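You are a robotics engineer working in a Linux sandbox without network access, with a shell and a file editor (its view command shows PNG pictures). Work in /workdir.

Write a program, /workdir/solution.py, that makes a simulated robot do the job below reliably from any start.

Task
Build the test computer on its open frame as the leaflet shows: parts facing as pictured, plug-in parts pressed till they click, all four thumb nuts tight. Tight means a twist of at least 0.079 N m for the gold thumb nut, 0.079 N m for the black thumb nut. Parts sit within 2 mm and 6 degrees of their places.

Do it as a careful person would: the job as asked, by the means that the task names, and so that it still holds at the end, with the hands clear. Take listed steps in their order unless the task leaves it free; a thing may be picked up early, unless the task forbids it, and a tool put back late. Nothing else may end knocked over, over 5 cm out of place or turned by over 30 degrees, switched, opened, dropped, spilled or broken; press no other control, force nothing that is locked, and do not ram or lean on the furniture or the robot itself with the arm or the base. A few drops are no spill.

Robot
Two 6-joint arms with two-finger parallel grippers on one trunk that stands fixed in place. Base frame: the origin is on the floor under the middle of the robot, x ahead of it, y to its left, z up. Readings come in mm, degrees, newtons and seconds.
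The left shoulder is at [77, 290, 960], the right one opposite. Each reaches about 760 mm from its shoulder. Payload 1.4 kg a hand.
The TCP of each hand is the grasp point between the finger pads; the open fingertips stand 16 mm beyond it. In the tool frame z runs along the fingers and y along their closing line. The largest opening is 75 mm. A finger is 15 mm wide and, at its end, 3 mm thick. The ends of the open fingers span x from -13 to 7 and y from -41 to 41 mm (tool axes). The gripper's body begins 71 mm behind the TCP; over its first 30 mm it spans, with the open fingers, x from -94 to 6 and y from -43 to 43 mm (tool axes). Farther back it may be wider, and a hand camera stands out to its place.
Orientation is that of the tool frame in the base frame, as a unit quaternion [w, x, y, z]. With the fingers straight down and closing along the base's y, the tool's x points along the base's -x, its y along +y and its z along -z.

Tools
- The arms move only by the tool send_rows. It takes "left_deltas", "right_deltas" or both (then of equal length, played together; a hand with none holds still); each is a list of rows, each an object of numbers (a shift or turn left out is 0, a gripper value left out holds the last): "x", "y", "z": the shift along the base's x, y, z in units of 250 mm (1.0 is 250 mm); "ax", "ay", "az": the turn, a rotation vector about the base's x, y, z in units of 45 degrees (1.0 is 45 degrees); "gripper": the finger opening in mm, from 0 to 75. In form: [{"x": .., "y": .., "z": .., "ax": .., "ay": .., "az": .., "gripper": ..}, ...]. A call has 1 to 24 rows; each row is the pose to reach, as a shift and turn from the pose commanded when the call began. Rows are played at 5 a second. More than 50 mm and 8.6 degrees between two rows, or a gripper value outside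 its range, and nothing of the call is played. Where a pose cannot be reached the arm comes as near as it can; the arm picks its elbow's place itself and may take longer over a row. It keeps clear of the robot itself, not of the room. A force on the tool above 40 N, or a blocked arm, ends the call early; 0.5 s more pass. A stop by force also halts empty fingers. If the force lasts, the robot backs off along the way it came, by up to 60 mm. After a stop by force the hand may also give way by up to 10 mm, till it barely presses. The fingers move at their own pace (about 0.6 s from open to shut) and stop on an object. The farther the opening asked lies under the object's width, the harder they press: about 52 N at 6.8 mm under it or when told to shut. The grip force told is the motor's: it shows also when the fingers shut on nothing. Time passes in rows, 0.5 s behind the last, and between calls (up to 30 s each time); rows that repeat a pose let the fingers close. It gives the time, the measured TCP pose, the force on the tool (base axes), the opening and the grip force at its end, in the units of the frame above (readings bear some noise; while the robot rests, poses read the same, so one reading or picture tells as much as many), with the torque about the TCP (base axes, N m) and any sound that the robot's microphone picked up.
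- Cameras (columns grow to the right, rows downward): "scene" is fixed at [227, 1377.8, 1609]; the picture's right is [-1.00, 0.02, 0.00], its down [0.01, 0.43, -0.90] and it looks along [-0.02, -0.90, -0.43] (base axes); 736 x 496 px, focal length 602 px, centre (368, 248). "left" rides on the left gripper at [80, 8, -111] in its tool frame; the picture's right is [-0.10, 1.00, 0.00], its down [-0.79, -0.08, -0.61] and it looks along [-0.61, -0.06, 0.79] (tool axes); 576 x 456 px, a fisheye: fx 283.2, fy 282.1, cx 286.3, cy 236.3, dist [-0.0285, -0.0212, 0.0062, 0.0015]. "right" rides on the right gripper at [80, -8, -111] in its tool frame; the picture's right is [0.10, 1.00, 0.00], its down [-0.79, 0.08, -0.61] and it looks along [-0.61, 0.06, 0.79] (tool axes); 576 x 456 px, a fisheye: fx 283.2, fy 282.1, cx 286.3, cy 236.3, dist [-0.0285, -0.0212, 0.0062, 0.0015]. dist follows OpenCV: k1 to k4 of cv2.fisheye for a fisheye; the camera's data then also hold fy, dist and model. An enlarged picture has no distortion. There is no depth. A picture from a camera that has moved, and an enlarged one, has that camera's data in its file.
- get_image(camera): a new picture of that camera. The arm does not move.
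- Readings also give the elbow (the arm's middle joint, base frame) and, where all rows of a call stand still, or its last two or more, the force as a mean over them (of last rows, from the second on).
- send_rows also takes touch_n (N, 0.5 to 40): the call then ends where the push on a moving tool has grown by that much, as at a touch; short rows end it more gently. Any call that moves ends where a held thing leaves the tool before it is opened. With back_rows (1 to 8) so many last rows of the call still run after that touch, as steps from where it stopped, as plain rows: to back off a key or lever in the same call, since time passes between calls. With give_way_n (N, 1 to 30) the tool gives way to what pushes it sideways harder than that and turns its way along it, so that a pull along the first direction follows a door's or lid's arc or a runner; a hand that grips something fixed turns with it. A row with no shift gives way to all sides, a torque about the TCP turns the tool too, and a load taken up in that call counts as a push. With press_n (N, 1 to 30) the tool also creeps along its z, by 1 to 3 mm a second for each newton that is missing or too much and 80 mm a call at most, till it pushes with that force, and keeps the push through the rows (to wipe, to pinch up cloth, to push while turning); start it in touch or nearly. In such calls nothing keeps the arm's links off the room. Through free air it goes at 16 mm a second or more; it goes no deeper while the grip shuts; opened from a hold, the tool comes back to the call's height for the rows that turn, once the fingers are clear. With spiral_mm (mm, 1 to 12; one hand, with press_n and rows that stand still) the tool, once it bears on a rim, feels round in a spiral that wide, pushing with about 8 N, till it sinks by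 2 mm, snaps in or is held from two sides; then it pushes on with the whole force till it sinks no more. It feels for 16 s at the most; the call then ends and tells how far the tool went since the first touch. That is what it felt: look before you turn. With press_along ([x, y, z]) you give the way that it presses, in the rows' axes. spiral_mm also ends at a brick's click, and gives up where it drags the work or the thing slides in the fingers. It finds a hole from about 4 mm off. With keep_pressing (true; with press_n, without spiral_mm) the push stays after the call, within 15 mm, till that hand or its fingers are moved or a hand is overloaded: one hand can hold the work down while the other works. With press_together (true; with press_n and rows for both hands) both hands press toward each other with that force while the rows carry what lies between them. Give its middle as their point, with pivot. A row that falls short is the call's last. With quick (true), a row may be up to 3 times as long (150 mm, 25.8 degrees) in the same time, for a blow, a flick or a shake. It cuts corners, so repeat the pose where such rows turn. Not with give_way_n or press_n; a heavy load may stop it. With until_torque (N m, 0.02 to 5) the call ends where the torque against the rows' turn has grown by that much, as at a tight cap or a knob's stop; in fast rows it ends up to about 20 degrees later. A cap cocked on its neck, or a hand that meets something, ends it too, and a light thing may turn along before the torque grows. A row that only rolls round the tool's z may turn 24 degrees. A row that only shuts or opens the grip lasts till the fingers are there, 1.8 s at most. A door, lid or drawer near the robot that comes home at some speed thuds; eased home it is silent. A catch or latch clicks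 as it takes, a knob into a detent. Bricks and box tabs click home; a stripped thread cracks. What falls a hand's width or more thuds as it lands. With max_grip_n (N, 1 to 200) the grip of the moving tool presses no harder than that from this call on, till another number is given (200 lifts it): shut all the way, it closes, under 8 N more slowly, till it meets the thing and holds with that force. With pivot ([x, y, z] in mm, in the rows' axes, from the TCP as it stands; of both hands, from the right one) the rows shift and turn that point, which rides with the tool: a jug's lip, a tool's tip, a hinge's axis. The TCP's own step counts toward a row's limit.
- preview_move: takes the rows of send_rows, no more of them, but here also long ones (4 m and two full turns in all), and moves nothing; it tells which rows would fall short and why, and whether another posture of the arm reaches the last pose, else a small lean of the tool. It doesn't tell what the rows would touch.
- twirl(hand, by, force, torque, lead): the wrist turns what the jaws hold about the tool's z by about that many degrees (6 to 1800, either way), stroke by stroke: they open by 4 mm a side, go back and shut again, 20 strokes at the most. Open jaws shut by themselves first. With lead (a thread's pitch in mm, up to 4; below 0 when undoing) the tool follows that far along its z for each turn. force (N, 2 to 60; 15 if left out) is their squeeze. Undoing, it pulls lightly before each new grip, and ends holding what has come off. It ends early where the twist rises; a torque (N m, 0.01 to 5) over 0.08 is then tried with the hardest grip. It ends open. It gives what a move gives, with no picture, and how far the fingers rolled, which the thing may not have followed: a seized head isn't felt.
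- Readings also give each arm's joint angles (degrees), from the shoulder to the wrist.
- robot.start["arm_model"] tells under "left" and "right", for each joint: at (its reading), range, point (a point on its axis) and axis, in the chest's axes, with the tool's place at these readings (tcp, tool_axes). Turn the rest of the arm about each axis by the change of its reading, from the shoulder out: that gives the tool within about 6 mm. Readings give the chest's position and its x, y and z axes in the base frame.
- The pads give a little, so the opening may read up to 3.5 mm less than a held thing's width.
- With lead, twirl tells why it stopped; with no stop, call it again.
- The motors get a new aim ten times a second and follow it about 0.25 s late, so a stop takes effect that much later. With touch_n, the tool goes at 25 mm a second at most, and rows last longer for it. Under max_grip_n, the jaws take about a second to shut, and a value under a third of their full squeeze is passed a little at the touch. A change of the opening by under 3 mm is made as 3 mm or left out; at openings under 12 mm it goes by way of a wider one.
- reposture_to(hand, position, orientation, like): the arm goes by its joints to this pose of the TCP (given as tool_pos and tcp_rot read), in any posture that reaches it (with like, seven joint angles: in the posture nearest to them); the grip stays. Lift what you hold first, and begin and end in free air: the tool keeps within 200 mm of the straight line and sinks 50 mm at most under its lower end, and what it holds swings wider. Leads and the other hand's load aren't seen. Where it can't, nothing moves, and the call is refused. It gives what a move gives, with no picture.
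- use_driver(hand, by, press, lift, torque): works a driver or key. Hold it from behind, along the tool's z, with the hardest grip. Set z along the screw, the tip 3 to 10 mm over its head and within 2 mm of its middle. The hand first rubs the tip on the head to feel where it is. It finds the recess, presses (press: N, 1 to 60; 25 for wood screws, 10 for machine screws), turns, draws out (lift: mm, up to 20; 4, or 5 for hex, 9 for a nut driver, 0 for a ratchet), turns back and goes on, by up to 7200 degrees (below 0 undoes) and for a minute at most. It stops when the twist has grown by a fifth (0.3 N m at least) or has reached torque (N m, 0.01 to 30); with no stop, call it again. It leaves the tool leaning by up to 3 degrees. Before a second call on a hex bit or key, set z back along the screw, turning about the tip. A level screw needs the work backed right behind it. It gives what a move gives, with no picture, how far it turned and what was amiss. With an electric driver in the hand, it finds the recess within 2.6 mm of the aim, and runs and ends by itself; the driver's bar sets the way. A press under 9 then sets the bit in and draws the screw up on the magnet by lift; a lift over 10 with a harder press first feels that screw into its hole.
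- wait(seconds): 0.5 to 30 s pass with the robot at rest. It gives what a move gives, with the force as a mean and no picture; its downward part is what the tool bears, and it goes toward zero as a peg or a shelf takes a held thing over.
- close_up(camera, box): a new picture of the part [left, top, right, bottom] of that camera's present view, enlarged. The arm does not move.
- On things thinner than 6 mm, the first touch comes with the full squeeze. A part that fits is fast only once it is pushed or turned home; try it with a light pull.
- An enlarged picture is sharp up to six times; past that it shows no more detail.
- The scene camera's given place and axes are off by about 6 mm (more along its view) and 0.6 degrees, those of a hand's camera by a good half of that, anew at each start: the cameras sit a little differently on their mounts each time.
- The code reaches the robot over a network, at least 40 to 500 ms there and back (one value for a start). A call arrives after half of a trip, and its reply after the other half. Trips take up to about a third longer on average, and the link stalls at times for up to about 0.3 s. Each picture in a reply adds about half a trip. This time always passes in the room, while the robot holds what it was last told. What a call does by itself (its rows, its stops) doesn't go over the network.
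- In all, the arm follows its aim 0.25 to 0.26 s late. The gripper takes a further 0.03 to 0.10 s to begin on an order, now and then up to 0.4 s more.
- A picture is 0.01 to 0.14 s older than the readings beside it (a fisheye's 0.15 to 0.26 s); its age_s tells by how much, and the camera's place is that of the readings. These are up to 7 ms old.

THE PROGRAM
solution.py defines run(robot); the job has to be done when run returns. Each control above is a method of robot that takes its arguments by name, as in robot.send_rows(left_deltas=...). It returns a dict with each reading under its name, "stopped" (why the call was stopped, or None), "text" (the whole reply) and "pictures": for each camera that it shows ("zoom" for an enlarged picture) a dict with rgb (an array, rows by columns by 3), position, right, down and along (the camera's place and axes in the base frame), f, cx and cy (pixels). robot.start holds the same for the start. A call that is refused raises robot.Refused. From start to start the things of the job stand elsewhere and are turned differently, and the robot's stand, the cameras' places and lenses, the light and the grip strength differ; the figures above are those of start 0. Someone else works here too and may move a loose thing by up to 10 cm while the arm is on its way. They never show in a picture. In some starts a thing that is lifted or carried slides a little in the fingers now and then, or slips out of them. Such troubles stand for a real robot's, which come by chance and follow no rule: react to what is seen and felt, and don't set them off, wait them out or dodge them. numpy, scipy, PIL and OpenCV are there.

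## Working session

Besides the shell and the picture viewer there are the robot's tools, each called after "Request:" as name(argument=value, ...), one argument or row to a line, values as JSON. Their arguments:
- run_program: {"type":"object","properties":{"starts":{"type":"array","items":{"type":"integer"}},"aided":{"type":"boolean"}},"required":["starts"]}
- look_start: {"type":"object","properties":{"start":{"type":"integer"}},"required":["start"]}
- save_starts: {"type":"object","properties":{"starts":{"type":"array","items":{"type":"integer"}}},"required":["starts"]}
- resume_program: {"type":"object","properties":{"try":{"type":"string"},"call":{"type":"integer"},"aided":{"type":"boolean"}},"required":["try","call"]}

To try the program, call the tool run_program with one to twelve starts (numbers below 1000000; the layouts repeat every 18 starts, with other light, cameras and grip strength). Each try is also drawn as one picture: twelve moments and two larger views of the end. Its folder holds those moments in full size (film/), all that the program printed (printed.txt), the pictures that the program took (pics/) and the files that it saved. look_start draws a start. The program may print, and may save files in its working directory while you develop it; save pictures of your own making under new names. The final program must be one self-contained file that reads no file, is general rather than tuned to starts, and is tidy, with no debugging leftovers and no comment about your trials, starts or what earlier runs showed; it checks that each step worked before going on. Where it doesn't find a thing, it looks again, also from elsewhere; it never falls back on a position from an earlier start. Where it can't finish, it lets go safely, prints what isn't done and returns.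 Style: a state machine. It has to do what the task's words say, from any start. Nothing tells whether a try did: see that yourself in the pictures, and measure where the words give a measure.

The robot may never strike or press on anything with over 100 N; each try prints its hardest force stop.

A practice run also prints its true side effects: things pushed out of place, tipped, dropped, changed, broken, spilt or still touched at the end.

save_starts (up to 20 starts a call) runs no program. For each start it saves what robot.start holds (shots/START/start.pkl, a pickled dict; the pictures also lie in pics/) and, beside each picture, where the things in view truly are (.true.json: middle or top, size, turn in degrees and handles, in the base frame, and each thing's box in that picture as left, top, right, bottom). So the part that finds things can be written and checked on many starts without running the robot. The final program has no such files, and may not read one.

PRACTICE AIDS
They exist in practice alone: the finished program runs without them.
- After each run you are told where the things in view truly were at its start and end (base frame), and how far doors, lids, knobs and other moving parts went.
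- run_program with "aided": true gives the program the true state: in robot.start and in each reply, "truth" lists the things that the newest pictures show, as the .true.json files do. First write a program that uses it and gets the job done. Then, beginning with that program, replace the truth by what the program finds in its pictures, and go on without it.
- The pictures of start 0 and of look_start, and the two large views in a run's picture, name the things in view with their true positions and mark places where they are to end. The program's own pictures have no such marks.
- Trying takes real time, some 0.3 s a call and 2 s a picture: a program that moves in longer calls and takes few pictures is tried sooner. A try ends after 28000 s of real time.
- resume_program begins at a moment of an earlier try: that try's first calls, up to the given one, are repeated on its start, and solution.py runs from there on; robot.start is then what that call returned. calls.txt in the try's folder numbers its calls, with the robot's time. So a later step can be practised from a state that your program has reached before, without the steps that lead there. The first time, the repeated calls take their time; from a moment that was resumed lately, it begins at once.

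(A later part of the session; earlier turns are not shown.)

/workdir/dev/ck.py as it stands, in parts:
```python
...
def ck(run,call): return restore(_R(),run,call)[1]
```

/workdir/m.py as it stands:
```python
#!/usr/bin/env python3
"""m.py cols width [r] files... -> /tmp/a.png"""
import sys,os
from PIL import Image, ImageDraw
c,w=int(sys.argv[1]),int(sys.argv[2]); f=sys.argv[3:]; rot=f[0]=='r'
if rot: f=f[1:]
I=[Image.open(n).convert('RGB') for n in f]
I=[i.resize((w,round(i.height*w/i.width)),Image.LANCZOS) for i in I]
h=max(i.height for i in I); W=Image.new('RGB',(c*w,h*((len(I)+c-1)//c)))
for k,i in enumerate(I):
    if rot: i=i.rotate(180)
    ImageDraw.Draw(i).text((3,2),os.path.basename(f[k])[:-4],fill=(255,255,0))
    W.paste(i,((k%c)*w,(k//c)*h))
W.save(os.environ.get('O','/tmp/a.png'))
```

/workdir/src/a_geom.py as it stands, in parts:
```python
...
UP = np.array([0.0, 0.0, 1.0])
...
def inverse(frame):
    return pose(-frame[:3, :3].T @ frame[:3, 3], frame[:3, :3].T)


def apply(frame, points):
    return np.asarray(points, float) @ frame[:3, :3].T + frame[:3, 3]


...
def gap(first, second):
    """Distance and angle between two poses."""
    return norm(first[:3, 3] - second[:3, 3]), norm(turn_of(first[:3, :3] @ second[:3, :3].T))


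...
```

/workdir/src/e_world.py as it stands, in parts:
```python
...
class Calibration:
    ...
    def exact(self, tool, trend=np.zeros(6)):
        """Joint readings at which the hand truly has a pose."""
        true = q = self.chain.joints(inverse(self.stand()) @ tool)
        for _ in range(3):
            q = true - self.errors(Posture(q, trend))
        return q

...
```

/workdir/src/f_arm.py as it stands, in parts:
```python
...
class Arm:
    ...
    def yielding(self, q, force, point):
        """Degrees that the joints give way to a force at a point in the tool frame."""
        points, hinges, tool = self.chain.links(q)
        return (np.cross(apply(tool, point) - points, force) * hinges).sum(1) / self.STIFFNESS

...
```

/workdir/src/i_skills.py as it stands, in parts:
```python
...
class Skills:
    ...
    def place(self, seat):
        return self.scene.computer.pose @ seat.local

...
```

View /workdir/runs/043_start4/film.png

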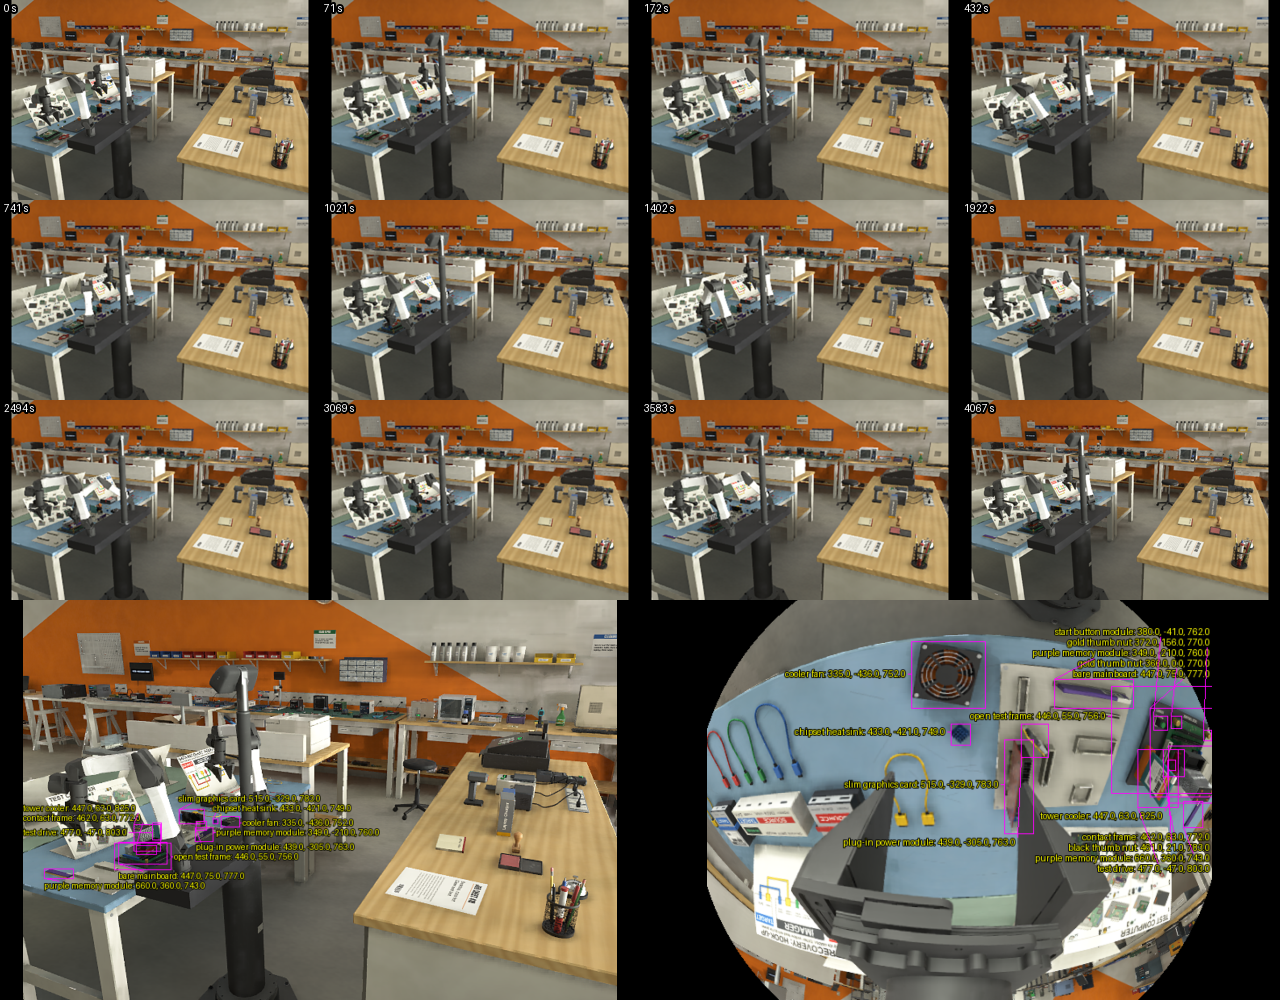

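```bash
cd /workdir && grep -E "^Trouble|GIVING|^choose|^coax|^inspect" runs/043_start11/printed.txt | cut -c1-130 | head -70; awk '/choose heat sink pick right 9.1/,/choose heat sink deliver right 1.08/' runs/043_start4/printed.txt | cut -c1-170
```

```text
choose gold nut pick right 1.92 26.9 [-0.  0. -1.] [343.57 -46.79 740.03]
choose gold nut deliver right 0.34 26.9 [-0.   -0.01 -1.  ] [ 340.   -480.    740.02]
choose mainboard pick left 8.44 32.7 [-0.  0. -1.] [502.47 248.43 761.53]
choose mainboard deliver left 3.4 40.7 [-0.01 -0.   -1.  ] [445.26  21.91 762.14]
inspect [-0.48  0.93] 0.87 1.13
choose gold nut pick left 3.14 26.9 [-0.  0. -1.] [300.88 -54.9  740.04]
choose gold nut deliver left 0.83 26.9 [ 0.  0. -1.] [365.21 101.49 762.6 ]
inspect [-0.16 -0.24] 0.68 0.68
choose gold nut pick right 3.22 26.9 [ 0.  0. -1.] [ 340.43 -480.58  740.02]
choose gold nut deliver right 1.03 26.9 [-0.02 -0.   -1.  ] [365.53 -53.38 762.98]
Trouble in 'deliver': the gold nut does not go into its place
choose gold nut deliver right 0.99 26.9 [-0.01  0.01 -1.  ] [365.04 -53.14 762.77]
Trouble in 'deliver': the gold nut is not seen where it should be
choose gold nut deliver right 0.4 26.9 [-0.01  0.01 -1.  ] [ 400.   -140.    740.02]
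choose gold nut
coax gold nut drag right -44.27 0.0 [ -3.09 -38.02   0.  ] [ 390.   -150.    740.02]
choose gold nut pick right 25.3 18.9 [ 0.33  0.54 -0.77] [ 390.83 -142.46  746.71]
choose gold nut
coax gold nut drag left -38.77 0.0 [-28.39   0.81   0.  ] [ 364.19 -142.63  746.59]
choose gold nut pick right 23.58 22.9 [ 0.12  0.5  -0.85] [ 367.7  -142.75  746.47]
choose gold nut put_down right 17.67 22.9 [ 0.45 -0.45 -0.77] [330.   -80.   742.43]
choose gold nut pick right 3.24 26.9 [ 0.  0. -1.] [331.48 -78.07 740.02]
choose gold nut deliver right 1.03 26.9 [-0.  0. -1.] [387.41 -79.71 762.89]
Trouble in 'deliver': the right arm was stopped: stopped in row 11 (right hand): the held thing left the tool; the commanded pose 
!!!! GIVING UP gold nut
choose processor pick left 8.39 53.4 [-0.   -0.26 -0.96] [352.92 307.44 755.99]
choose processor deliver left 3.3 49.4 [ 0.03 -0.27 -0.96] [472.01  -1.2  765.91]
inspect [0.16 0.32] -0.64 0.24
choose contact frame pick left 6.74 67.4 [ 0.   -0.25 -0.97] [352.46 213.26 756.81]
choose contact frame deliver left 3.47 63.4 [ 0.03 -0.25 -0.97] [471.84  -1.71 768.08]
inspect [0.22 0.66] 0.87 1.27
choose heat sink pick right 15.24 33.4 [ 0.45  0.23 -0.86] [ 634.71 -128.11  739.98]
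choose heat sink pick right 17.87 29.4 [ 0.63  0.31 -0.71] [ 636.88 -128.35  739.99]
choose heat sink deliver right 13.46 25.4 [ 0.7   0.1  -0.71] [433.2   58.03 763.26]
Trouble in 'deliver': the right arm was stopped: stopped in row 6 (right hand): the arm was blocked; the commanded pose is now the
choose heat sink deliver right 15.93 25.4 [ 0.7   0.08 -0.71] [436.03  60.22 762.92]
Trouble in 'deliver': the right arm was stopped: stopped in row 6 (right hand): the arm was blocked; the commanded pose is now the
choose heat sink deliver right 2.05 33.4 [ 0.71 -0.01 -0.7 ] [ 460. -460.  740.]
choose heat sink pick right 8.31 33.4 [-0.    0.26 -0.97] [ 459.95 -460.09  740.  ]
choose heat sink deliver right 4.86 33.4 [-0.04  0.25 -0.97] [435.99  60.33 762.85]
inspect [0.24 0.33] 2.86 3.12
inspect [0.13 0.02] 0.54 0.79
choose black nut pick left 3.9 26.9 [-0.02  0.25 -0.97] [327.6  388.81 740.05]
choose black nut deliver left 1.86 26.9 [ 0.26  0.04 -0.97] [467.7   41.03 775.01]
inspect [0.21 0.4 ] -0.97 -0.97
choose black nut pick right 4.52 26.9 [ 0.23  0.13 -0.97] [ 297.18 -328.14  740.05]
choose black nut deliver right 2.24 26.9 [ 0.09  0.24 -0.97] [478.35 -42.18 775.05]
Trouble in 'deliver': the black nut does not catch its thread
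choose black nut deliver right 2.09 26.9 [ 0.05  0.26 -0.96] [478.3  -42.1  775.12]
Trouble in 'deliver': the black nut does not catch its thread
choose black nut deliver right 0.54 26.9 [ 0.09  0.27 -0.96] [330.   -80.   740.02]
choose black nut pick right 4.18 26.9 [ 0.25  0.07 -0.97] [329.14 -81.2  740.02]
Trouble in 'pick': the black nut is not between the fingers
!!!! GIVING UP black nut
choose power module pick right 3.21 21.5 [ 0.25 -0.07 -0.97] [ 356.7  -376.2   743.85]
Trouble in 'pick': the power module is not between the fingers
choose power module pick right 6.21 21.5 [ 0.25 -0.07 -0.97] [ 355.85 -375.92  744.11]
Trouble in 'pick': the power module is not between the fingers
choose power module pick right 9.21 21.5 [ 0.25 -0.07 -0.97] [ 354.5  -375.63  744.31]
choose power module deliver right 3.94 21.5 [ 0.26  0.04 -0.96] [462.1  -66.43 763.16]
Trouble in 'deliver': the power module does not go into its place
!!!! GIVING UP power module
choose power module deliver right 0.61 21.5 [-0.02 -0.32 -0.95] [ 339.31 -480.    740.  ]
choose memory pick right 2.88 20.4 [ 0.01 -0.02 -1.  ] [ 377.37 -256.39  743.77]
choose memory deliver right 1.27 20.4 [-0. -0. -1.] [412.38   3.22 763.23]
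Trouble in 'deliver': the memory does not go into its place
choose memory deliver right 1.21 20.4 [-0.    0.08 -1.  ] [412.51   3.72 763.29]
Trouble in 'deliver': the memory does not go into its place
choose memory hand_over left 27.02 48.8 [-0.21 -0.64 -0.74] [385.04  -0.71 936.96]
Trouble in 'hand_over': the left hand does not see the memory in the other one
choose heat sink pick right 9.1 33.4 [ 0.5   0.   -0.87] [ 491.47 -151.19  744.  ]
== checkpoint 441 pick heat sink t=959 real=1190
110 meas heat sink     ok  q0.76 s0.79 c0.74 n418 su0.5 tw[-1.1  0.5 -0.2  0.1  0.3 -0.1] @[ 490.3 -150.7  743.8]
111 meas heat sink     ok  q0.70 s0.74 c0.67 n359 su1.4 tw[-0.2  0.5 -0.4  0.1  0.1  0.2] @[ 491.1 -150.3  743.5]
close_on miss [ 0.13 -0.32  0.59]
gripped 18.9 20.0
choose heat sink deliver right 5.56 29.4 [ 0.01  0.5  -0.86] [421.87 130.04 763.23]
== checkpoint 450 deliver heat sink t=981 real=1206
112 meas frame         ok  q0.60 s0.62 c0.58 n381 su3.7 tw[-1.6  0.9  2.   0.9 -0.3 -0.4] @[430.9  57.9 742.1]
113 meas heat sink     ok  q0.67 s0.73 c0.61 n395 su0.7 tw[-0.   0.1 -0.  -0.4  0.5  0.6] @[423.1 128.5 784.3]
114 meas frame         ok  q0.56 s0.57 c0.55 n330 su1.4 tw[ 0.  -0.2  0.  -0.1 -0.1 -0.1] @[432.2  56.1 740.1]
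115 meas heat sink     ok  q0.64 s0.73 c0.56 n388 su0.3 tw[-0.   0.2 -0.   0.1 -0.   0. ] @[421.7 130.  772.8]
hover [ 0.13 -0.16] 9.51 9.59 [-0.01  0.4  -0.06 -0.23 -0.08 -0.06]
lower [-0.63 -0.32] [1.89 2.08] [-1.  -0.8  0.4] 
lower [-1.32 -0.43] [1.54 1.67] [-1.6 -2.6  0.5] 
bear 6 [-0.56  1.3 ] [-0.07  0.1 ] [-1.2  0.3  4.1] 
bear 12 [1.14 2.87] [-2.78 -2.39] [-0.6  0.6  9.4] 
bear 18 [2.68 3.46] [-5.11 -4.51] [-0.1  1.3 15.9] 
   #460 send_rows [] stopped in row 6 (right hand): the arm was blocked; the commanded pose is now the measured one []
Trouble in 'deliver': the right arm was stopped: stopped in row 6 (right hand): the arm was blocked; the commanded pose is now the measured one
== checkpoint 461 recover heat sink t=1006 real=1246
choose heat sink deliver right 5.56 29.4 [ 0.03  0.51 -0.86] [421.74 129.8  763.31]
== checkpoint 463 deliver heat sink t=1010 real=1252
116 meas frame         ok  q0.59 s0.59 c0.59 n356 su0.8 tw[-0.3  0.4  0.2  0.1  0.  -0. ] @[431.8  56.8 740.2]
117 meas heat sink     ok  q0.66 s0.75 c0.59 n387 su0.4 tw[-0.   0.1 -0.  -0.   0.1  0. ] @[421.5 127.4 780.9]
118 meas frame         ok  q0.55 s0.55 c0.55 n317 su1.3 tw[ 0.3 -0.3  0.1 -0.  -0.1 -0.1] @[432.3  56.1 740.1]
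119 meas heat sink     ok  q0.60 s0.69 c0.53 n377 su0.3 tw[-0.  -0.2  0.1  0.1 -0.  -0. ] @[421.2 128.8 770. ]
hover [0.59 0.89] 6.6 6.67 [ 0.05  0.46 -0.85  0.56 -0.08 -0.2 ]
hover [0.15 0.11] 7.06 7.13 [ 0.06  0.08  0.   -0.11  0.19  0.06]
lower [-0.59 -0.68] [2.36 2.47] [ 1.1  0.6 -0.4] 
bear 4.0 [-0.37  0.34] [0.65 0.7 ] [-1.2 -0.8  1.9] 
lower [-0.84 -1.24] [1.09 1.17] [-1.1 -1.3  4.9] 
bear 6 [ 0.37 -0.3 ] [-0.16 -0.08] [0.5 0.1 4.5] 
bear 12 [1.9  1.04] [-2.62 -2.24] [ 0.3  2.  12.6] 
bear 18 [3.13 2.49] [-4.97 -4.31] [ 0.7  0.9 16.7] 
   #475 send_rows [] stopped in row 6 (right hand): the arm was blocked; the commanded pose is now the measured one []
Trouble in 'deliver': the right arm was stopped: stopped in row 6 (right hand): the arm was blocked; the commanded pose is now the measured one
== checkpoint 476 recover heat sink t=1038 real=1298
choose heat sink deliver right 1.08 33.4 [ 0.37  0.35 -0.86] [ 420. -420.  740.]
```

```bash
cd /workdir && sed -n 455,462p runs/043_start4/calls.txt | cut -c1-260; cat runs/043_start4/ck0461.txt | head -30; cat dev/ck.py; grep -n "^bear\|^press" runs/043_start11/printed.txt | sed -n 1,60p | cut -c1-120 | awk 'NR>8' | head -40
```

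```text
455 994.5 s send_rows
456 996.5 s send_rows
457 998.6 s send_rows
458 1000.6 s send_rows
459 1002.6 s send_rows
460 1005.2 s send_rows
461 1006.2 s reposture_to
462 1007.5 s send_rows
t: 1006.2
left_tool_pos: [348.2, 429.4, 1001.3]
left_tcp_rot: [0.068, -0.088, 0.994, 0.003]
left_ft_force: [-0.3, 0.5, -0.5]
left_moment: [0.05, 0.02, 0.03]
left_gripper_width: 75.0
left_gripper_force: 0.1
left_joint angles: [-23.4, 12.3, 0.0, 85.2, 74.9, 87.9, -13.3]
left_elbow: [130.1, 329.9, 1217.9]
right_tool_pos: [428.4, 129.8, 803.0]
right_tcp_rot: [0.224, -0.651, 0.7, 0.191]
right_ft_force: [0.4, 0.1, 2.6]
right_moment: [-0.02, 0.0, 0.0]
right_gripper_width: 18.9
right_gripper_force: 52.2
right_joint angles: [46.0, 57.3, 0.0, 63.2, 31.2, 70.0, -34.7]
right_elbow: [227.9, -126.0, 1103.0]
chest position: [-0.1, 0.1, 960.1]
chest axes: [[1.0, 0.0, 0.0], [0.0, 1.0, 0.0], [0.0, 0.0, 1.0]]
stops so far: 1# offline checkpoint loading: exec(open('dev/ck.py').read()); job=ck('037',171)
import glob,sys,pickle
exec(''.join(open(f).read() for f in sorted(glob.glob('/workdir/src/*.py'))))
exec(open('/workdir/dev/trace.py').read()); exec(open('/workdir/dev/harness.py').read()); TR['dir']='/tmp'
class _R: start={}; Refused=type('Refused',(Exception,),{})
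def ck(run,call): return restore(_R(),run,call)[1]
180:bear 4.0 [0.96 0.62] [5.71 5.71] [0.4 0.1 0.6] 
187:bear 4.0 [0.3  0.52] [5.59 5.59] [ 0.2 -0.6 -1.1] 
195:bear 4.0 [0.23 0.52] [5.6 5.6] [ 0.  -0.4  0.1] 
203:bear 4.0 [0.74 0.86] [5.9 5.9] [ 0.7 -2.  -0.5] 
210:bear 4.0 [0.78 1.04] [6.02 6.02] [-1.3 -1.3  0.4] 
276:bear 4.0 [0.71 0.35] [3.91 3.91] [0.5 0.1 2.3] 
308:bear 4.0 [ 1.67 -0.55] [1.08 1.32] [ 0.5 -1.   3.7] 
316:bear 5 [ 0.68 -0.71] [0.65 0.99] [-1.8  0.9  2.6] 
336:bear 4.0 [-0.64  2.05] [7.36 8.26] [-1.2  0.9 -1.3] 
338:bear 5 [-0.15  1.07] [-0.72  0.11] [-0.9  0.4  2.8] 
372:bear 6 [-0.35  0.03] [0.84 0.85] [0.2 0.8 2.9] 
373:bear 12 [-1.57 -1.07] [-0.75 -0.45] [-0.3  0.5 10.3] 
386:bear 6 [-1.31  0.22] [0.82 1.19] [ 1.1 -0.3  4.6] 
387:bear 12 [-2.43  0.07] [-0.46  0.17] [0.3 0.1 9.9] 
413:bear 6 [-0.25  0.07] [0.63 0.67] [-0.3  0.2  4.8] 
414:bear 12 [-0.4  -1.67] [-0.71 -0.56] [-1.3 -0.4  9.6] 
415:bear 18 [-1.71 -3.09] [-2.38 -1.89] [-1.5 -1.  16.4] 
416:bear 23 [-2.48 -3.68] [-3.77 -3.12] [-2.  -1.2 22.9] 
417:bear 27 [-3.21 -6.11] [-5.61 -4.61] [-2.6 -0.8 25. ] 
425:press 6 [0.41 2.12 1.54] [ 1.4 -0.1  5.6] 
426:press 14 [-0.15  2.04 -0.31] [-0.5  0.6 11.6] 
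427:press 21 [-0.58  2.82 -1.65] [-0.1 -0.1 20.3] 
429:press 27 [-0.36  3.36 -3.98] [ 0.2 -0.9 25.2] heard: snap
491:bear 4.0 [0.29 1.15] [4.55 4.55] [-1.   0.2  1.5] 
498:bear 4.0 [0.35 0.69] [4.26 4.26] [1.1 1.6 1.7] 
504:bear 4.0 [ 4.1  -1.81] [6.96 6.96] [-1.6 -0.5  1.8] 
522:bear 4.0 [ 1.69 -0.84] [6.72 6.72] [-1.7 -1.2  1.1] 
528:bear 4.0 [ 1.92 -0.74] [6.87 6.87] [-0.2 -0.4  2.7] 
540:bear 4.0 [0.67 0.21] [4.12 4.12] [0.1 0.1 0.7] 
547:bear 4.0 [0.95 0.84] [3.82 3.82] [0.8 0.3 0.6] 
590:bear 4.0 [-0.59  0.67] [12.44 12.53] [-1.9  0.1  0.7] 
596:bear 4.0 [0.04 0.32] [12.27 12.48] [-0.1 -0.2  2. ] 
602:bear 4.0 [ 0.6  -0.33] [12.45 12.67] [-0.8 -0.2  2.6] 
608:bear 4.0 [-0.53  0.62] [12.63 12.79] [-0.8 -0.7  0.9] 
614:bear 4.0 [-0.47  0.44] [12.65 12.66] [-1.3 -0.2  1.5] 
639:bear 4.0 [ 0.33 -0.45] [8.99 9.02] [-0.9  0.6  1.4] 
645:bear 4.0 [ 0.53 -0.87] [8.65 9.39] [0.5 0.1 0.9] 
651:bear 4.0 [ 0.96 -1.1 ] [9.11 9.77] [-0.1  1.1  2.2] 
657:bear 4.0 [ 0.65 -0.83] [ 9.92 10.32] [-0.4  0.   0.1] 
664:bear 4.0 [0.27 0.33] [10.49 10.61] [-1.7 -0.7  2. ] 
```

```bash
cd /workdir && cat > /tmp/t.py <<'E'
exec(open('dev/ck.py').read())
import re
def show(run,call,forces):
    job=ck(run,call); m=job.move; a=m.arm; th=a.load
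    tool=m.place@inverse(th.local); q=a.calibration.exact(tool); print(th.name,'q',q.round(0),'z',tool[:3,2].round(2),'x',tool[:3,0].round(2))
    for f in forces:
        d=a.yielding(q,-f*UP,apply(th.local,(0,0,0))); print('  ',f,d.round(1),np.round(gap(a.chain.tool(q),a.chain.tool(q+d)),1))
show('043_start4',450,(18,23))
for c in re.findall(r'checkpoint (\d+) deliver heat sink',open('runs/043_start11/printed.txt').read()): show('043_start11',int(c),(12,18,27))
for n in ('button','cooler','drive'):
  for c in re.findall(r'checkpoint (\d+) deliver '+n,open('runs/043_start4/printed.txt').read()): show('043_start4',int(c),(18,27))
E
python3 /tmp/t.py; awk '/choose cooler pick/,/GIVING UP cooler/' runs/043_start4/printed.txt | cut -c1-130
```

```text
heat sink q [ 46.  59.  60.  35.  70. -35.] z [ 0.01  0.5  -0.86] x [-0.03 -0.86 -0.5 ]
   18 [0.  7.1 4.2 8.6 3.6 0.1] [124.4  20.3]
   23 [ 0.   9.1  5.4 11.   4.6  0.1] [156.8  26. ]
heat sink q [ 48.  45.  96.   4. 114.  29.] z [ 0.7   0.1  -0.71] x [-0.7 -0.1 -0.7]
   12 [ 0.   4.3  2.7  7.5 -3.1  0.1] [85.9 14.7]
   18 [ 0.   6.4  4.  11.2 -4.7  0.1] [127.2  22.1]
   27 [ 0.   9.6  6.  16.9 -7.   0.2] [186.7  33.1]
heat sink q [ 48.  47.  94.   6. 115.  30.] z [ 0.7   0.08 -0.71] x [-0.7  -0.09 -0.71]
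   12 [ 0.   4.3  2.7  7.3 -3.3  0.1] [85.8 14.6]
   18 [ 0.   6.5  4.  11.  -5.   0.2] [127.1  21.9]
   27 [ 0.   9.7  6.  16.5 -7.5  0.3] [186.5  32.9]
heat sink q [-27.  37. 124. -20.  70. -22.] z [ 0.71 -0.01 -0.7 ] x [-0.7   0.   -0.71]
   12 [0.  3.7 2.3 8.9 2.4 0. ] [82.3 15. ]
   18 [ 0.   5.5  3.4 13.3  3.7  0. ] [122.2  22.5]
   27 [ 0.   8.2  5.2 20.   5.5  0. ] [180.   33.8]
heat sink q [ 32.  59.  64.  53.  73. 113.] z [-0.04  0.25 -0.97] x [-0.13  0.96  0.26]
   12 [0.  4.2 2.3 2.1 6.4 0.2] [67.3 10.8]
   18 [0.  6.4 3.5 3.1 9.5 0.2] [100.1  16.1]
   27 [ 0.   9.6  5.2  4.7 14.3  0.4] [147.7  24.2]
button q [44. 62. 56. 61. 90. 41.] z [-0.01  0.   -1.  ] x [-1.    0.04  0.01]
   18 [ 0.   5.8  2.8 -2.7  3.  -0.1] [63.6  6.6]
   27 [ 0.   8.7  4.2 -4.1  4.6 -0.1] [95.2  9.9]
cooler q [ 19.  37.  84.  53.  76. 106.] z [-0.01 -0.25 -0.97] x [-0.03 -0.97  0.25]
   18 [ 0.   5.7  3.6  4.2  9.9 -0.1] [88.5 16.7]
   27 [ 0.   8.5  5.4  6.3 14.8 -0.1] [130.1  25. ]
drive q [34. 41. 81. 42. 99. 38.] z [ 0.26 -0.01 -0.97] x [-0.97  0.04 -0.26]
   18 [ 0.   6.1  3.9  6.4 -1.8 -0.2] [89.7 16.5]
   27 [ 0.   9.2  5.8  9.5 -2.7 -0.3] [131.5  24.7]
drive q [33. 47. 72. 49. 96. 38.] z [ 0.17 -0.02 -0.98] x [-0.98  0.04 -0.17]
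   18 [ 0.   6.1  3.6  4.1 -0.8 -0.1] [80.2 13.9]
   27 [ 0.   9.2  5.5  6.1 -1.3 -0.2] [118.1  20.8]
drive q [34. 41. 82. 42. 99. 38.] z [ 0.26 -0.01 -0.97] x [-0.97  0.04 -0.26]
   18 [ 0.   6.1  3.9  6.4 -1.9 -0.2] [89.6 16.5]
   27 [ 0.   9.2  5.8  9.6 -2.8 -0.2] [131.3  24.8]
choose cooler pick right 24.52 46.4 [ 0.03  0.06 -1.  ] [ 495.22 -399.59  808.12]
== checkpoint 1327 pick cooler t=3043 real=4606
322 meas cooler        ok  q0.61 s0.68 c0.54 n468 su2.0 tw[ 1.2 -0.8 -0.8 -0.2  0.6  0. ] @[ 496.8 -400.3  807.7]
323 meas cooler        ok  q0.57 s0.67 c0.48 n353 su0.9 tw[ 0.7 -0.   0.   0.  -0.1 -0. ] @[ 497.4 -400.2  808.2]
close_on miss [ 5.61 -2.24 13.14]
close_on miss [ 4.4  -0.29  9.81]
close_on miss [ 0.92 -0.57  5.34]
close_on miss [-0.48 -0.77 -0.97]
gripped 36.6 37.0
choose cooler hand_over left 16.8 51.8 [-0.02 -0.83 -0.55] [433.11 -70.19 947.88]
== checkpoint 1340 hand_over cooler t=3076 real=4638
324 meas cooler        ok  q0.73 s0.76 c0.69 n316 su1.2 tw[-0.5  0.1 -0.2 -0.3 -0.3  0.6] @[432.8 -73.5 945.9]
325 meas cooler        ok  q0.78 s0.77 c0.79 n349 su2.6 tw[-1.9 -0.6  0.8  0.3 -0.4  0.1] @[431.1 -74.1 946.5]
326 meas cooler        ok  q0.69 s0.70 c0.69 n324 su1.5 tw[-0.7 -0.4  0.2 -0.  -0.  -0.1] @[431.1 -74.  947.1]
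close_on miss [2.89 3.14 1.35]
close_on miss [1.48 0.62 1.74]
close_on miss [-0.18  0.6   0.58]
gripped 35.6 35.8
choose cooler deliver left 2.96 49.2 [-0.01 -0.25 -0.97] [449.14  64.6  769.75]
== checkpoint 1355 deliver cooler t=3116 real=4693
327 meas frame         ok  q0.72 s0.71 c0.72 n198 su1.8 tw[ 0.4 -2.   1.  -0.3  0.  -0. ] @[433.2  55.1 741. ]
328 meas cooler        ok  q0.70 s0.66 c0.74 n235 su1.0 tw[ 0.2 -0.3  1.1  0.2 -0.5 -0.2] @[449.9  64.4 793.4]
329 meas frame         ok  q0.75 s0.71 c0.78 n197 su1.3 tw[ 0.  -0.4  0.5  0.  -0.   0. ] @[432.9  56.6 740.5]
330 meas cooler        ok  q0.69 s0.66 c0.72 n246 su0.6 tw[-0.1  0.   0.1  0.   0.1  0. ] @[451.5  62.6 780.2]
hover [ 2.34 -1.57] 10.14 10.64 [-0.11  0.38 -0.07  0.4   0.04 -0.28]
hover [ 1.6  -0.14] 9.56 9.91 [0.15 0.11 0.15 0.02 0.18 0.24]
hover [-0.43  0.14] 6.73 6.93 [ 0.11 -0.08 -0.17  0.15  0.21  0.  ]
lower [-0.09 -0.6 ] [3.17 3.18] [-0.5  0.2 -0.5] 
bear 4.0 [-0.47  0.64] [1.8  2.08] [ 1.7 -0.1  0.8] 
lower [ 0.52 -0.78] [1.97 2.19] [-0.1 -0.2  0. ] 
bear 6 [-0.42  0.23] [0.92 0.95] [-0.4  0.   2.7] 
bear 12 [-1.34  2.46] [-0.78 -0.45] [0.5 0.1 9.1] 
bear 18 [-2.69  3.66] [-2.57 -1.84] [-0.4  0.2 15.8] 
bear 23 [-3.93  3.51] [-3.99 -3.17] [-0.6  0.8 18.5] 
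bear 27 [-7.09  4.85] [-6.54 -5.22] [ 0.3 -0.1 23.2] 
== checkpoint 1372 check cooler t=3155 real=4774
331 meas frame         ok  q0.68 s0.67 c0.70 n227 su0.9 tw[ 0.4  0.6 -0.3  0.1 -0.   0.1] @[433.2  57.5 739.7]
332 meas cooler        ok  q0.67 s0.65 c0.68 n284 su1.9 tw[-0.5  0.6  1.7 -0.2  1.4  0.2] @[446.6  64.1 772.2]
inspect [-2.7  -0.28] 1.57 2.49
Trouble in 'check': the cooler does not sit right
== checkpoint 1374 recover cooler t=3156 real=4778
!!!! GIVING UP cooler
```

```bash
cd /workdir && awk '/choose button deliver left 1.76/,/GIVING UP drive/' runs/043_start4/printed.txt | cut -c1-130 | grep -v "checkpoint\|iden black" | head -100
```

```text
choose button deliver left 1.76 29.4 [-0.01  0.   -1.  ] [367.49 -39.92 750.8 ]
346 meas frame         ok  q0.73 s0.76 c0.70 n442 su1.4 tw[-1.1 -0.1 -0.6  0.1  0.1 -0.1] @[431.9  56.8 739.5]
347 meas button        ok  q0.65 s0.73 c0.59 n313 su0.5 tw[ 0.4  0.  -0.1 -0.4 -0.5 -0.3] @[370.9 -42.2 774.7]
348 meas frame         ok  q0.77 s0.81 c0.73 n453 su0.8 tw[-0.1  0.2  0.1  0.  -0.1  0. ] @[432.8  56.9 740.1]
349 meas button        ok  q0.58 s0.58 c0.58 n334 su0.6 tw[ 0.2 -0.  -0.3  0.1  0.2  0.2] @[367.9 -40.7 759.5]
hover [-0.54  0.84] 8.92 9.07 [ 0.09  0.1   0.13 -0.04  0.29  0.1 ]
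hover [-1.05  0.64] 8.81 8.86 [ 0.06 -0.11  0.48 -0.23  0.1   0.21]
hover [-0.26  0.21] 7.8 7.86 [-0.05 -0.18  0.4  -0.3  -0.16 -0.24]
lower [0.71 0.35] [3.28 3.34] [ 0.7 -0.4 -0.2] 
bear 4.0 [-0.38 -0.29] [1.75 1.87] [ 0.6 -0.4  2. ] 
lower [0.48 0.93] [1.55 1.59] [-0.2 -0.4  2.2] 
bear 6 [0.25 0.59] [1.13 1.22] [ 0.9 -0.5  3.3] 
bear 12 [ 0.57 -0.29] [-0.19 -0.08] [-2.   0.8  9.7] 
bear 18 [ 0.83 -0.74] [-1.8  -1.68] [-0.3  0.3 16.9] 
   #1464 send_rows ['heard: snap'] None []
bear 23 [ 1.01 -0.75] [-3.33 -3.19] [ 0.2 -1.3 22.2] heard: snap
350 meas frame         ok  q0.83 s0.82 c0.85 n632 su0.9 tw[-0.3  0.1 -0.6  0.   0.  -0. ] @[432.5  56.9 739.4]
351 meas button        ok  q0.75 s0.76 c0.74 n322 su1.3 tw[-1.2  0.4  2.8  0.2  0.8 -0.2] @[365.8 -39.4 753.2]
inspect [ 0.34 -0.26] -0.02 0.27
352 iden card          BAD q0.34 s0.31 c0.38 n359 su2.4 tw[11.4  2.1 -1.7  8.1 -4.  -6.7] @[ 486.4 -335.   814.9]
choose drive pick right 2.91 20.4 [ 0.25  0.   -0.97] [ 480.85 -271.65  744.1 ]
353 meas drive         ok  q0.59 s0.55 c0.65 n328 su1.1 tw[ 0.2 -0.3 -0.3  0.1  0.3 -0. ] @[ 480.8 -271.8  743.8]
354 meas drive         ok  q0.52 s0.56 c0.49 n324 su1.0 tw[ 0.3 -0.3 -0.5 -0.   0.  -0.1] @[ 481.3 -272.2  743.6]
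close_on miss [ 2.92 -1.36  0.43]
close_on miss [0.82 0.64 1.04]
close_on miss [-0.33  0.56 -0.63]
gripped 6.2 7.0
choose drive deliver right 1.59 20.4 [ 0.26 -0.01 -0.97] [464.06 -45.45 751.38]
355 meas frame         ok  q0.69 s0.71 c0.67 n516 su2.1 tw[-0.4 -1.   1.3 -0.1  0.1  0.1] @[432.4  55.8 741.3]
356 meas drive         ok  q0.53 s0.65 c0.44 n259 su3.4 tw[-2.3  0.2  4.2  0.3 -2.4  0.8] @[465.6 -43.1 793.1]
357 meas frame         ok  q0.68 s0.71 c0.66 n495 su1.5 tw[-0.4  0.3  0.4  0.   0.   0.1] @[432.4  56.9 740.5]
358 meas drive         ok  q0.53 s0.64 c0.43 n267 su1.1 tw[-0.6  0.   0.8 -0.  -0.2  0.1] @[464.5 -44.7 777.7]
hover [0.48 1.1 ] 25.88 26.43 [-0.1   0.08  0.34 -0.2  -0.04  0.1 ]
hover [-0.35  0.22] 25.39 25.54 [ 0.06  0.11  0.27 -0.39  0.19  0.2 ]
lower [-0.39  0.89] [24.29 24.43] [-1.5 -1.3  5.5] 
bear 4.0 [-2.66  0.98] [16.85 17.48] [-0.1  0.7 -0.2] 
stir [-2.37  0.15] [6.91 7.81] [ 1.2  1.4 -0.2] 
359 meas frame         ok  q0.68 s0.69 c0.67 n471 su1.1 tw[-0.1 -0.   0.5  0.  -0.   0. ] @[432.6  56.6 740.6]
360 meas drive         ok  q0.53 s0.67 c0.42 n264 su2.5 tw[-0.1 -0.2  0.8  0.1 -0.8 -0.3] @[462.1 -45.8 771.2]
hover [-2.13 -0.47] 19.6 19.84 [ 0.01 -0.27 -0.44  0.27  0.34 -0.11]
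hover [-0.3   0.36] 25.76 26.07 [-0.08  0.46 -0.28  0.07 -0.09  0.11]
lower [-0.9   0.31] [19.33 19.54] [-0.6 -0.2  0.5] 
bear 4.0 [-2.59 -0.89] [12.72 13.49] [ 0.5 -0.4  0.1] 
stir [-2.07 -1.13] [8.52 9.57] [ 0.1  0.7 -0.3] 
361 meas frame         ok  q0.69 s0.71 c0.67 n478 su1.6 tw[ 0.6 -0.5 -0.3 -0.  -0.  -0.1] @[433.3  56.1 739.8]
362 meas drive         ok  q0.52 s0.63 c0.44 n269 su1.4 tw[ 0.1 -0.1  0.3 -0.  -0.5 -0. ] @[463.1 -45.1 773.8]
hover [-1.16  0.56] 22.24 22.48 [ 0.01 -0.06 -0.26  0.19  0.18  0.03]
hover [-1.03  0.24] 25.84 26.04 [ 0.02  0.25  0.14 -0.42  0.2  -0.05]
lower [-1.06  1.41] [25.6  25.82] [-1.9  0.1  5.7] 
bear 4.0 [-2.32 -0.6 ] [20.93 21.59] [-0.1  1.   0.3] 
stir [-2.73 -1.06] [8.03 8.84] [0.7 0.4 0.2] 
363 meas frame         ok  q0.69 s0.72 c0.67 n465 su1.6 tw[-0.3  0.8  0.2  0.1  0.   0.1] @[432.5  57.5 740.2]
364 meas drive         ok  q0.54 s0.64 c0.45 n265 su1.7 tw[ 0.2 -0.1  0.3 -0.1 -0.5 -0.1] @[468.4 -45.1 778.7]
hover [4.07 0.78] 26.67 27.9 [-0.06 -0.26  1.18 -0.54 -0.29 -0.06]
hover [-1.94 -0.78] 20.58 20.83 [-0.06  0.02 -0.66  0.4  -0.01 -0.02]
hover [2.42 0.9 ] 27.44 27.93 [ 0.12  0.24  0.49 -0.23  0.05  0.08]
hover [-1.12 -0.79] 25.88 26.12 [ 0.06  0.21  0.22 -0.61  0.1  -0.02]
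lower [-2.18 -1.02] [12.34 13.27] [-0.8 -0.7  0.6] 
bear 4.0 [-2.83 -0.11] [7.28 8.44] [0.3 0.6 4.2] 
stir [-2.73 -1.86] [7.61 8.66] [-0.4  0.2 -0.5] 
365 meas frame         ok  q0.68 s0.71 c0.66 n467 su1.8 tw[ 0.5 -0.7 -0.4 -0.1 -0.  -0.1] @[433.3  55.9 739.7]
366 meas drive         ok  q0.54 s0.63 c0.46 n268 su2.0 tw[ 0.3 -0.   0.3 -0.  -0.6 -0. ] @[463.4 -44.8 777.5]
hover [-1.05  0.95] 25.88 26.28 [-0.15 -0.23  0.9  -1.08 -0.1  -0.02]
hover [2.01 1.6 ] 27.41 27.9 [-0.03  0.13  0.69 -0.38 -0.06 -0.03]
hover [ 2.64 -0.56] 26.84 27.89 [-0.12  0.43  0.06  0.04 -0.72 -0.16]
hover [-2.34  0.62] 15.52 16.17 [-0.01 -0.5  -0.85  0.99  0.42  0.25]
lower [-2.19 -0.21] [11.92 12.58] [-0.3  1.4 -0.5] 
bear 4.0 [-2.84 -0.44] [7.69 8.53] [-1.  -0.8  4.6] 
stir [-2.41 -1.19] [8.21 9.5 ] [0.5 1.2 3. ] 
Trouble in 'deliver': the drive does not go into its place
choose drive deliver right 2.18 16.4 [ 0.17 -0.02 -0.98] [464.16 -45.66 751.43]
367 meas frame         ok  q0.70 s0.72 c0.68 n484 su2.2 tw[ 0.4 -0.5  1.5  0.  -0.1 -0. ] @[433.3  56.1 741.6]
368 meas drive         ok  q0.50 s0.56 c0.44 n279 su2.1 tw[ 0.1  0.   0.4  0.1 -0.6  0. ] @[464.3 -46.9 781.7]
369 meas frame         ok  q0.70 s0.72 c0.67 n478 su2.2 tw[-0.6  0.5 -0.4  0.1  0.1  0.1] @[432.2  57.  739.7]
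370 meas drive         ok  q0.53 s0.62 c0.45 n273 su1.5 tw[-0.2 -0.1  0.6 -0.  -0.4 -0.1] @[466.5 -46.1 779.8]
hover [ 2.35 -0.48] 27.77 28.75 [ 0.    0.16  0.55 -0.44 -0.2  -0.08]
hover [-1.66 -0.7 ] 17.45 18.1 [ 0.19 -0.3  -0.77  0.75  0.47  0.17]
hover [-1.57 -0.4 ] 20.33 20.86 [ 0.18  0.   -0.66  0.49  0.49  0.06]
hover [-0.87  0.38] 26.88 27.11 [-0.05  0.02  0.79 -0.99  0.06  0.1 ]
lower [-2.02 -0.2 ] [12.82 13.29] [ 0.5  0.3 -0.1] 
lower [-2.06  0.57] [8.24 8.54] [-2.5  1.1  8.8] 
bear 6 [-2.6  -0.31] [7.74 8.01] [-1.6 -1.3  6.9] 
bear 12 [-4.74 -1.34] [5.47 6.3 ] [-1.9 -0.9 10.6] 
bear 18 [-6.81 -1.76] [3.51 4.49] [-0.1  0.1 16.5] 
   #1546 send_rows ['heard: snap'] None []
bear 23 [-10.4   -3.15] [-1.22  0.76] [-1.5 -0.7 22.2] heard: snap
371 meas frame         ok  q0.67 s0.66 c0.68 n503 su1.9 tw[ 0.5 -1.   1.1 -0.  -0.  -0.1] @[433.3  55.6 741.1]
372 meas drive         ok  q0.55 s0.56 c0.54 n344 su2.2 tw[ 0.9  0.6 -2.  -0.   1.7  0.3] @[457.  -45.7 754.6]
inspect [-7.65  0.08] 2.0 5.36
Trouble in 'check': the drive does not sit right
choose drive pick right 3.0 20.4 [ 0.21 -0.01 -0.98] [456.58 -45.88 755.22]
373 meas drive         ok  q0.57 s0.57 c0.57 n384 su0.7 tw[-0.5 -0.4 -0.7 -0.   0.2 -0.3] @[455.9 -46.3 754.5]
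374 meas drive         ok  q0.46 s0.51 c0.41 n344 su2.3 tw[-0.6  0.4 -1.2 -0.   0.1  0.2] @[455.8 -45.6 753.8]
close_on miss [ 0.99 -3.12  3.11]
close_on miss [-0.52 -0.28  3.21]
close_on miss [-0.3  -0.86  2.19]
close_on miss [1.3  0.62 0.46]
gripped 6.2 7.0
   #1563 send_rows ['heard: pop'] None []
choose drive deliver right 1.58 20.4 [ 0.26 -0.01 -0.97] [464.06 -45.89 751.48]
```

```bash
cd /workdir && R=runs/043_start4; ./m.py 3 520 $R/m353.jpg $R/m354.jpg $R/m356.jpg $R/m366.jpg $R/m372.jpg $R/m373.jpg
```

```text
(no output)
```

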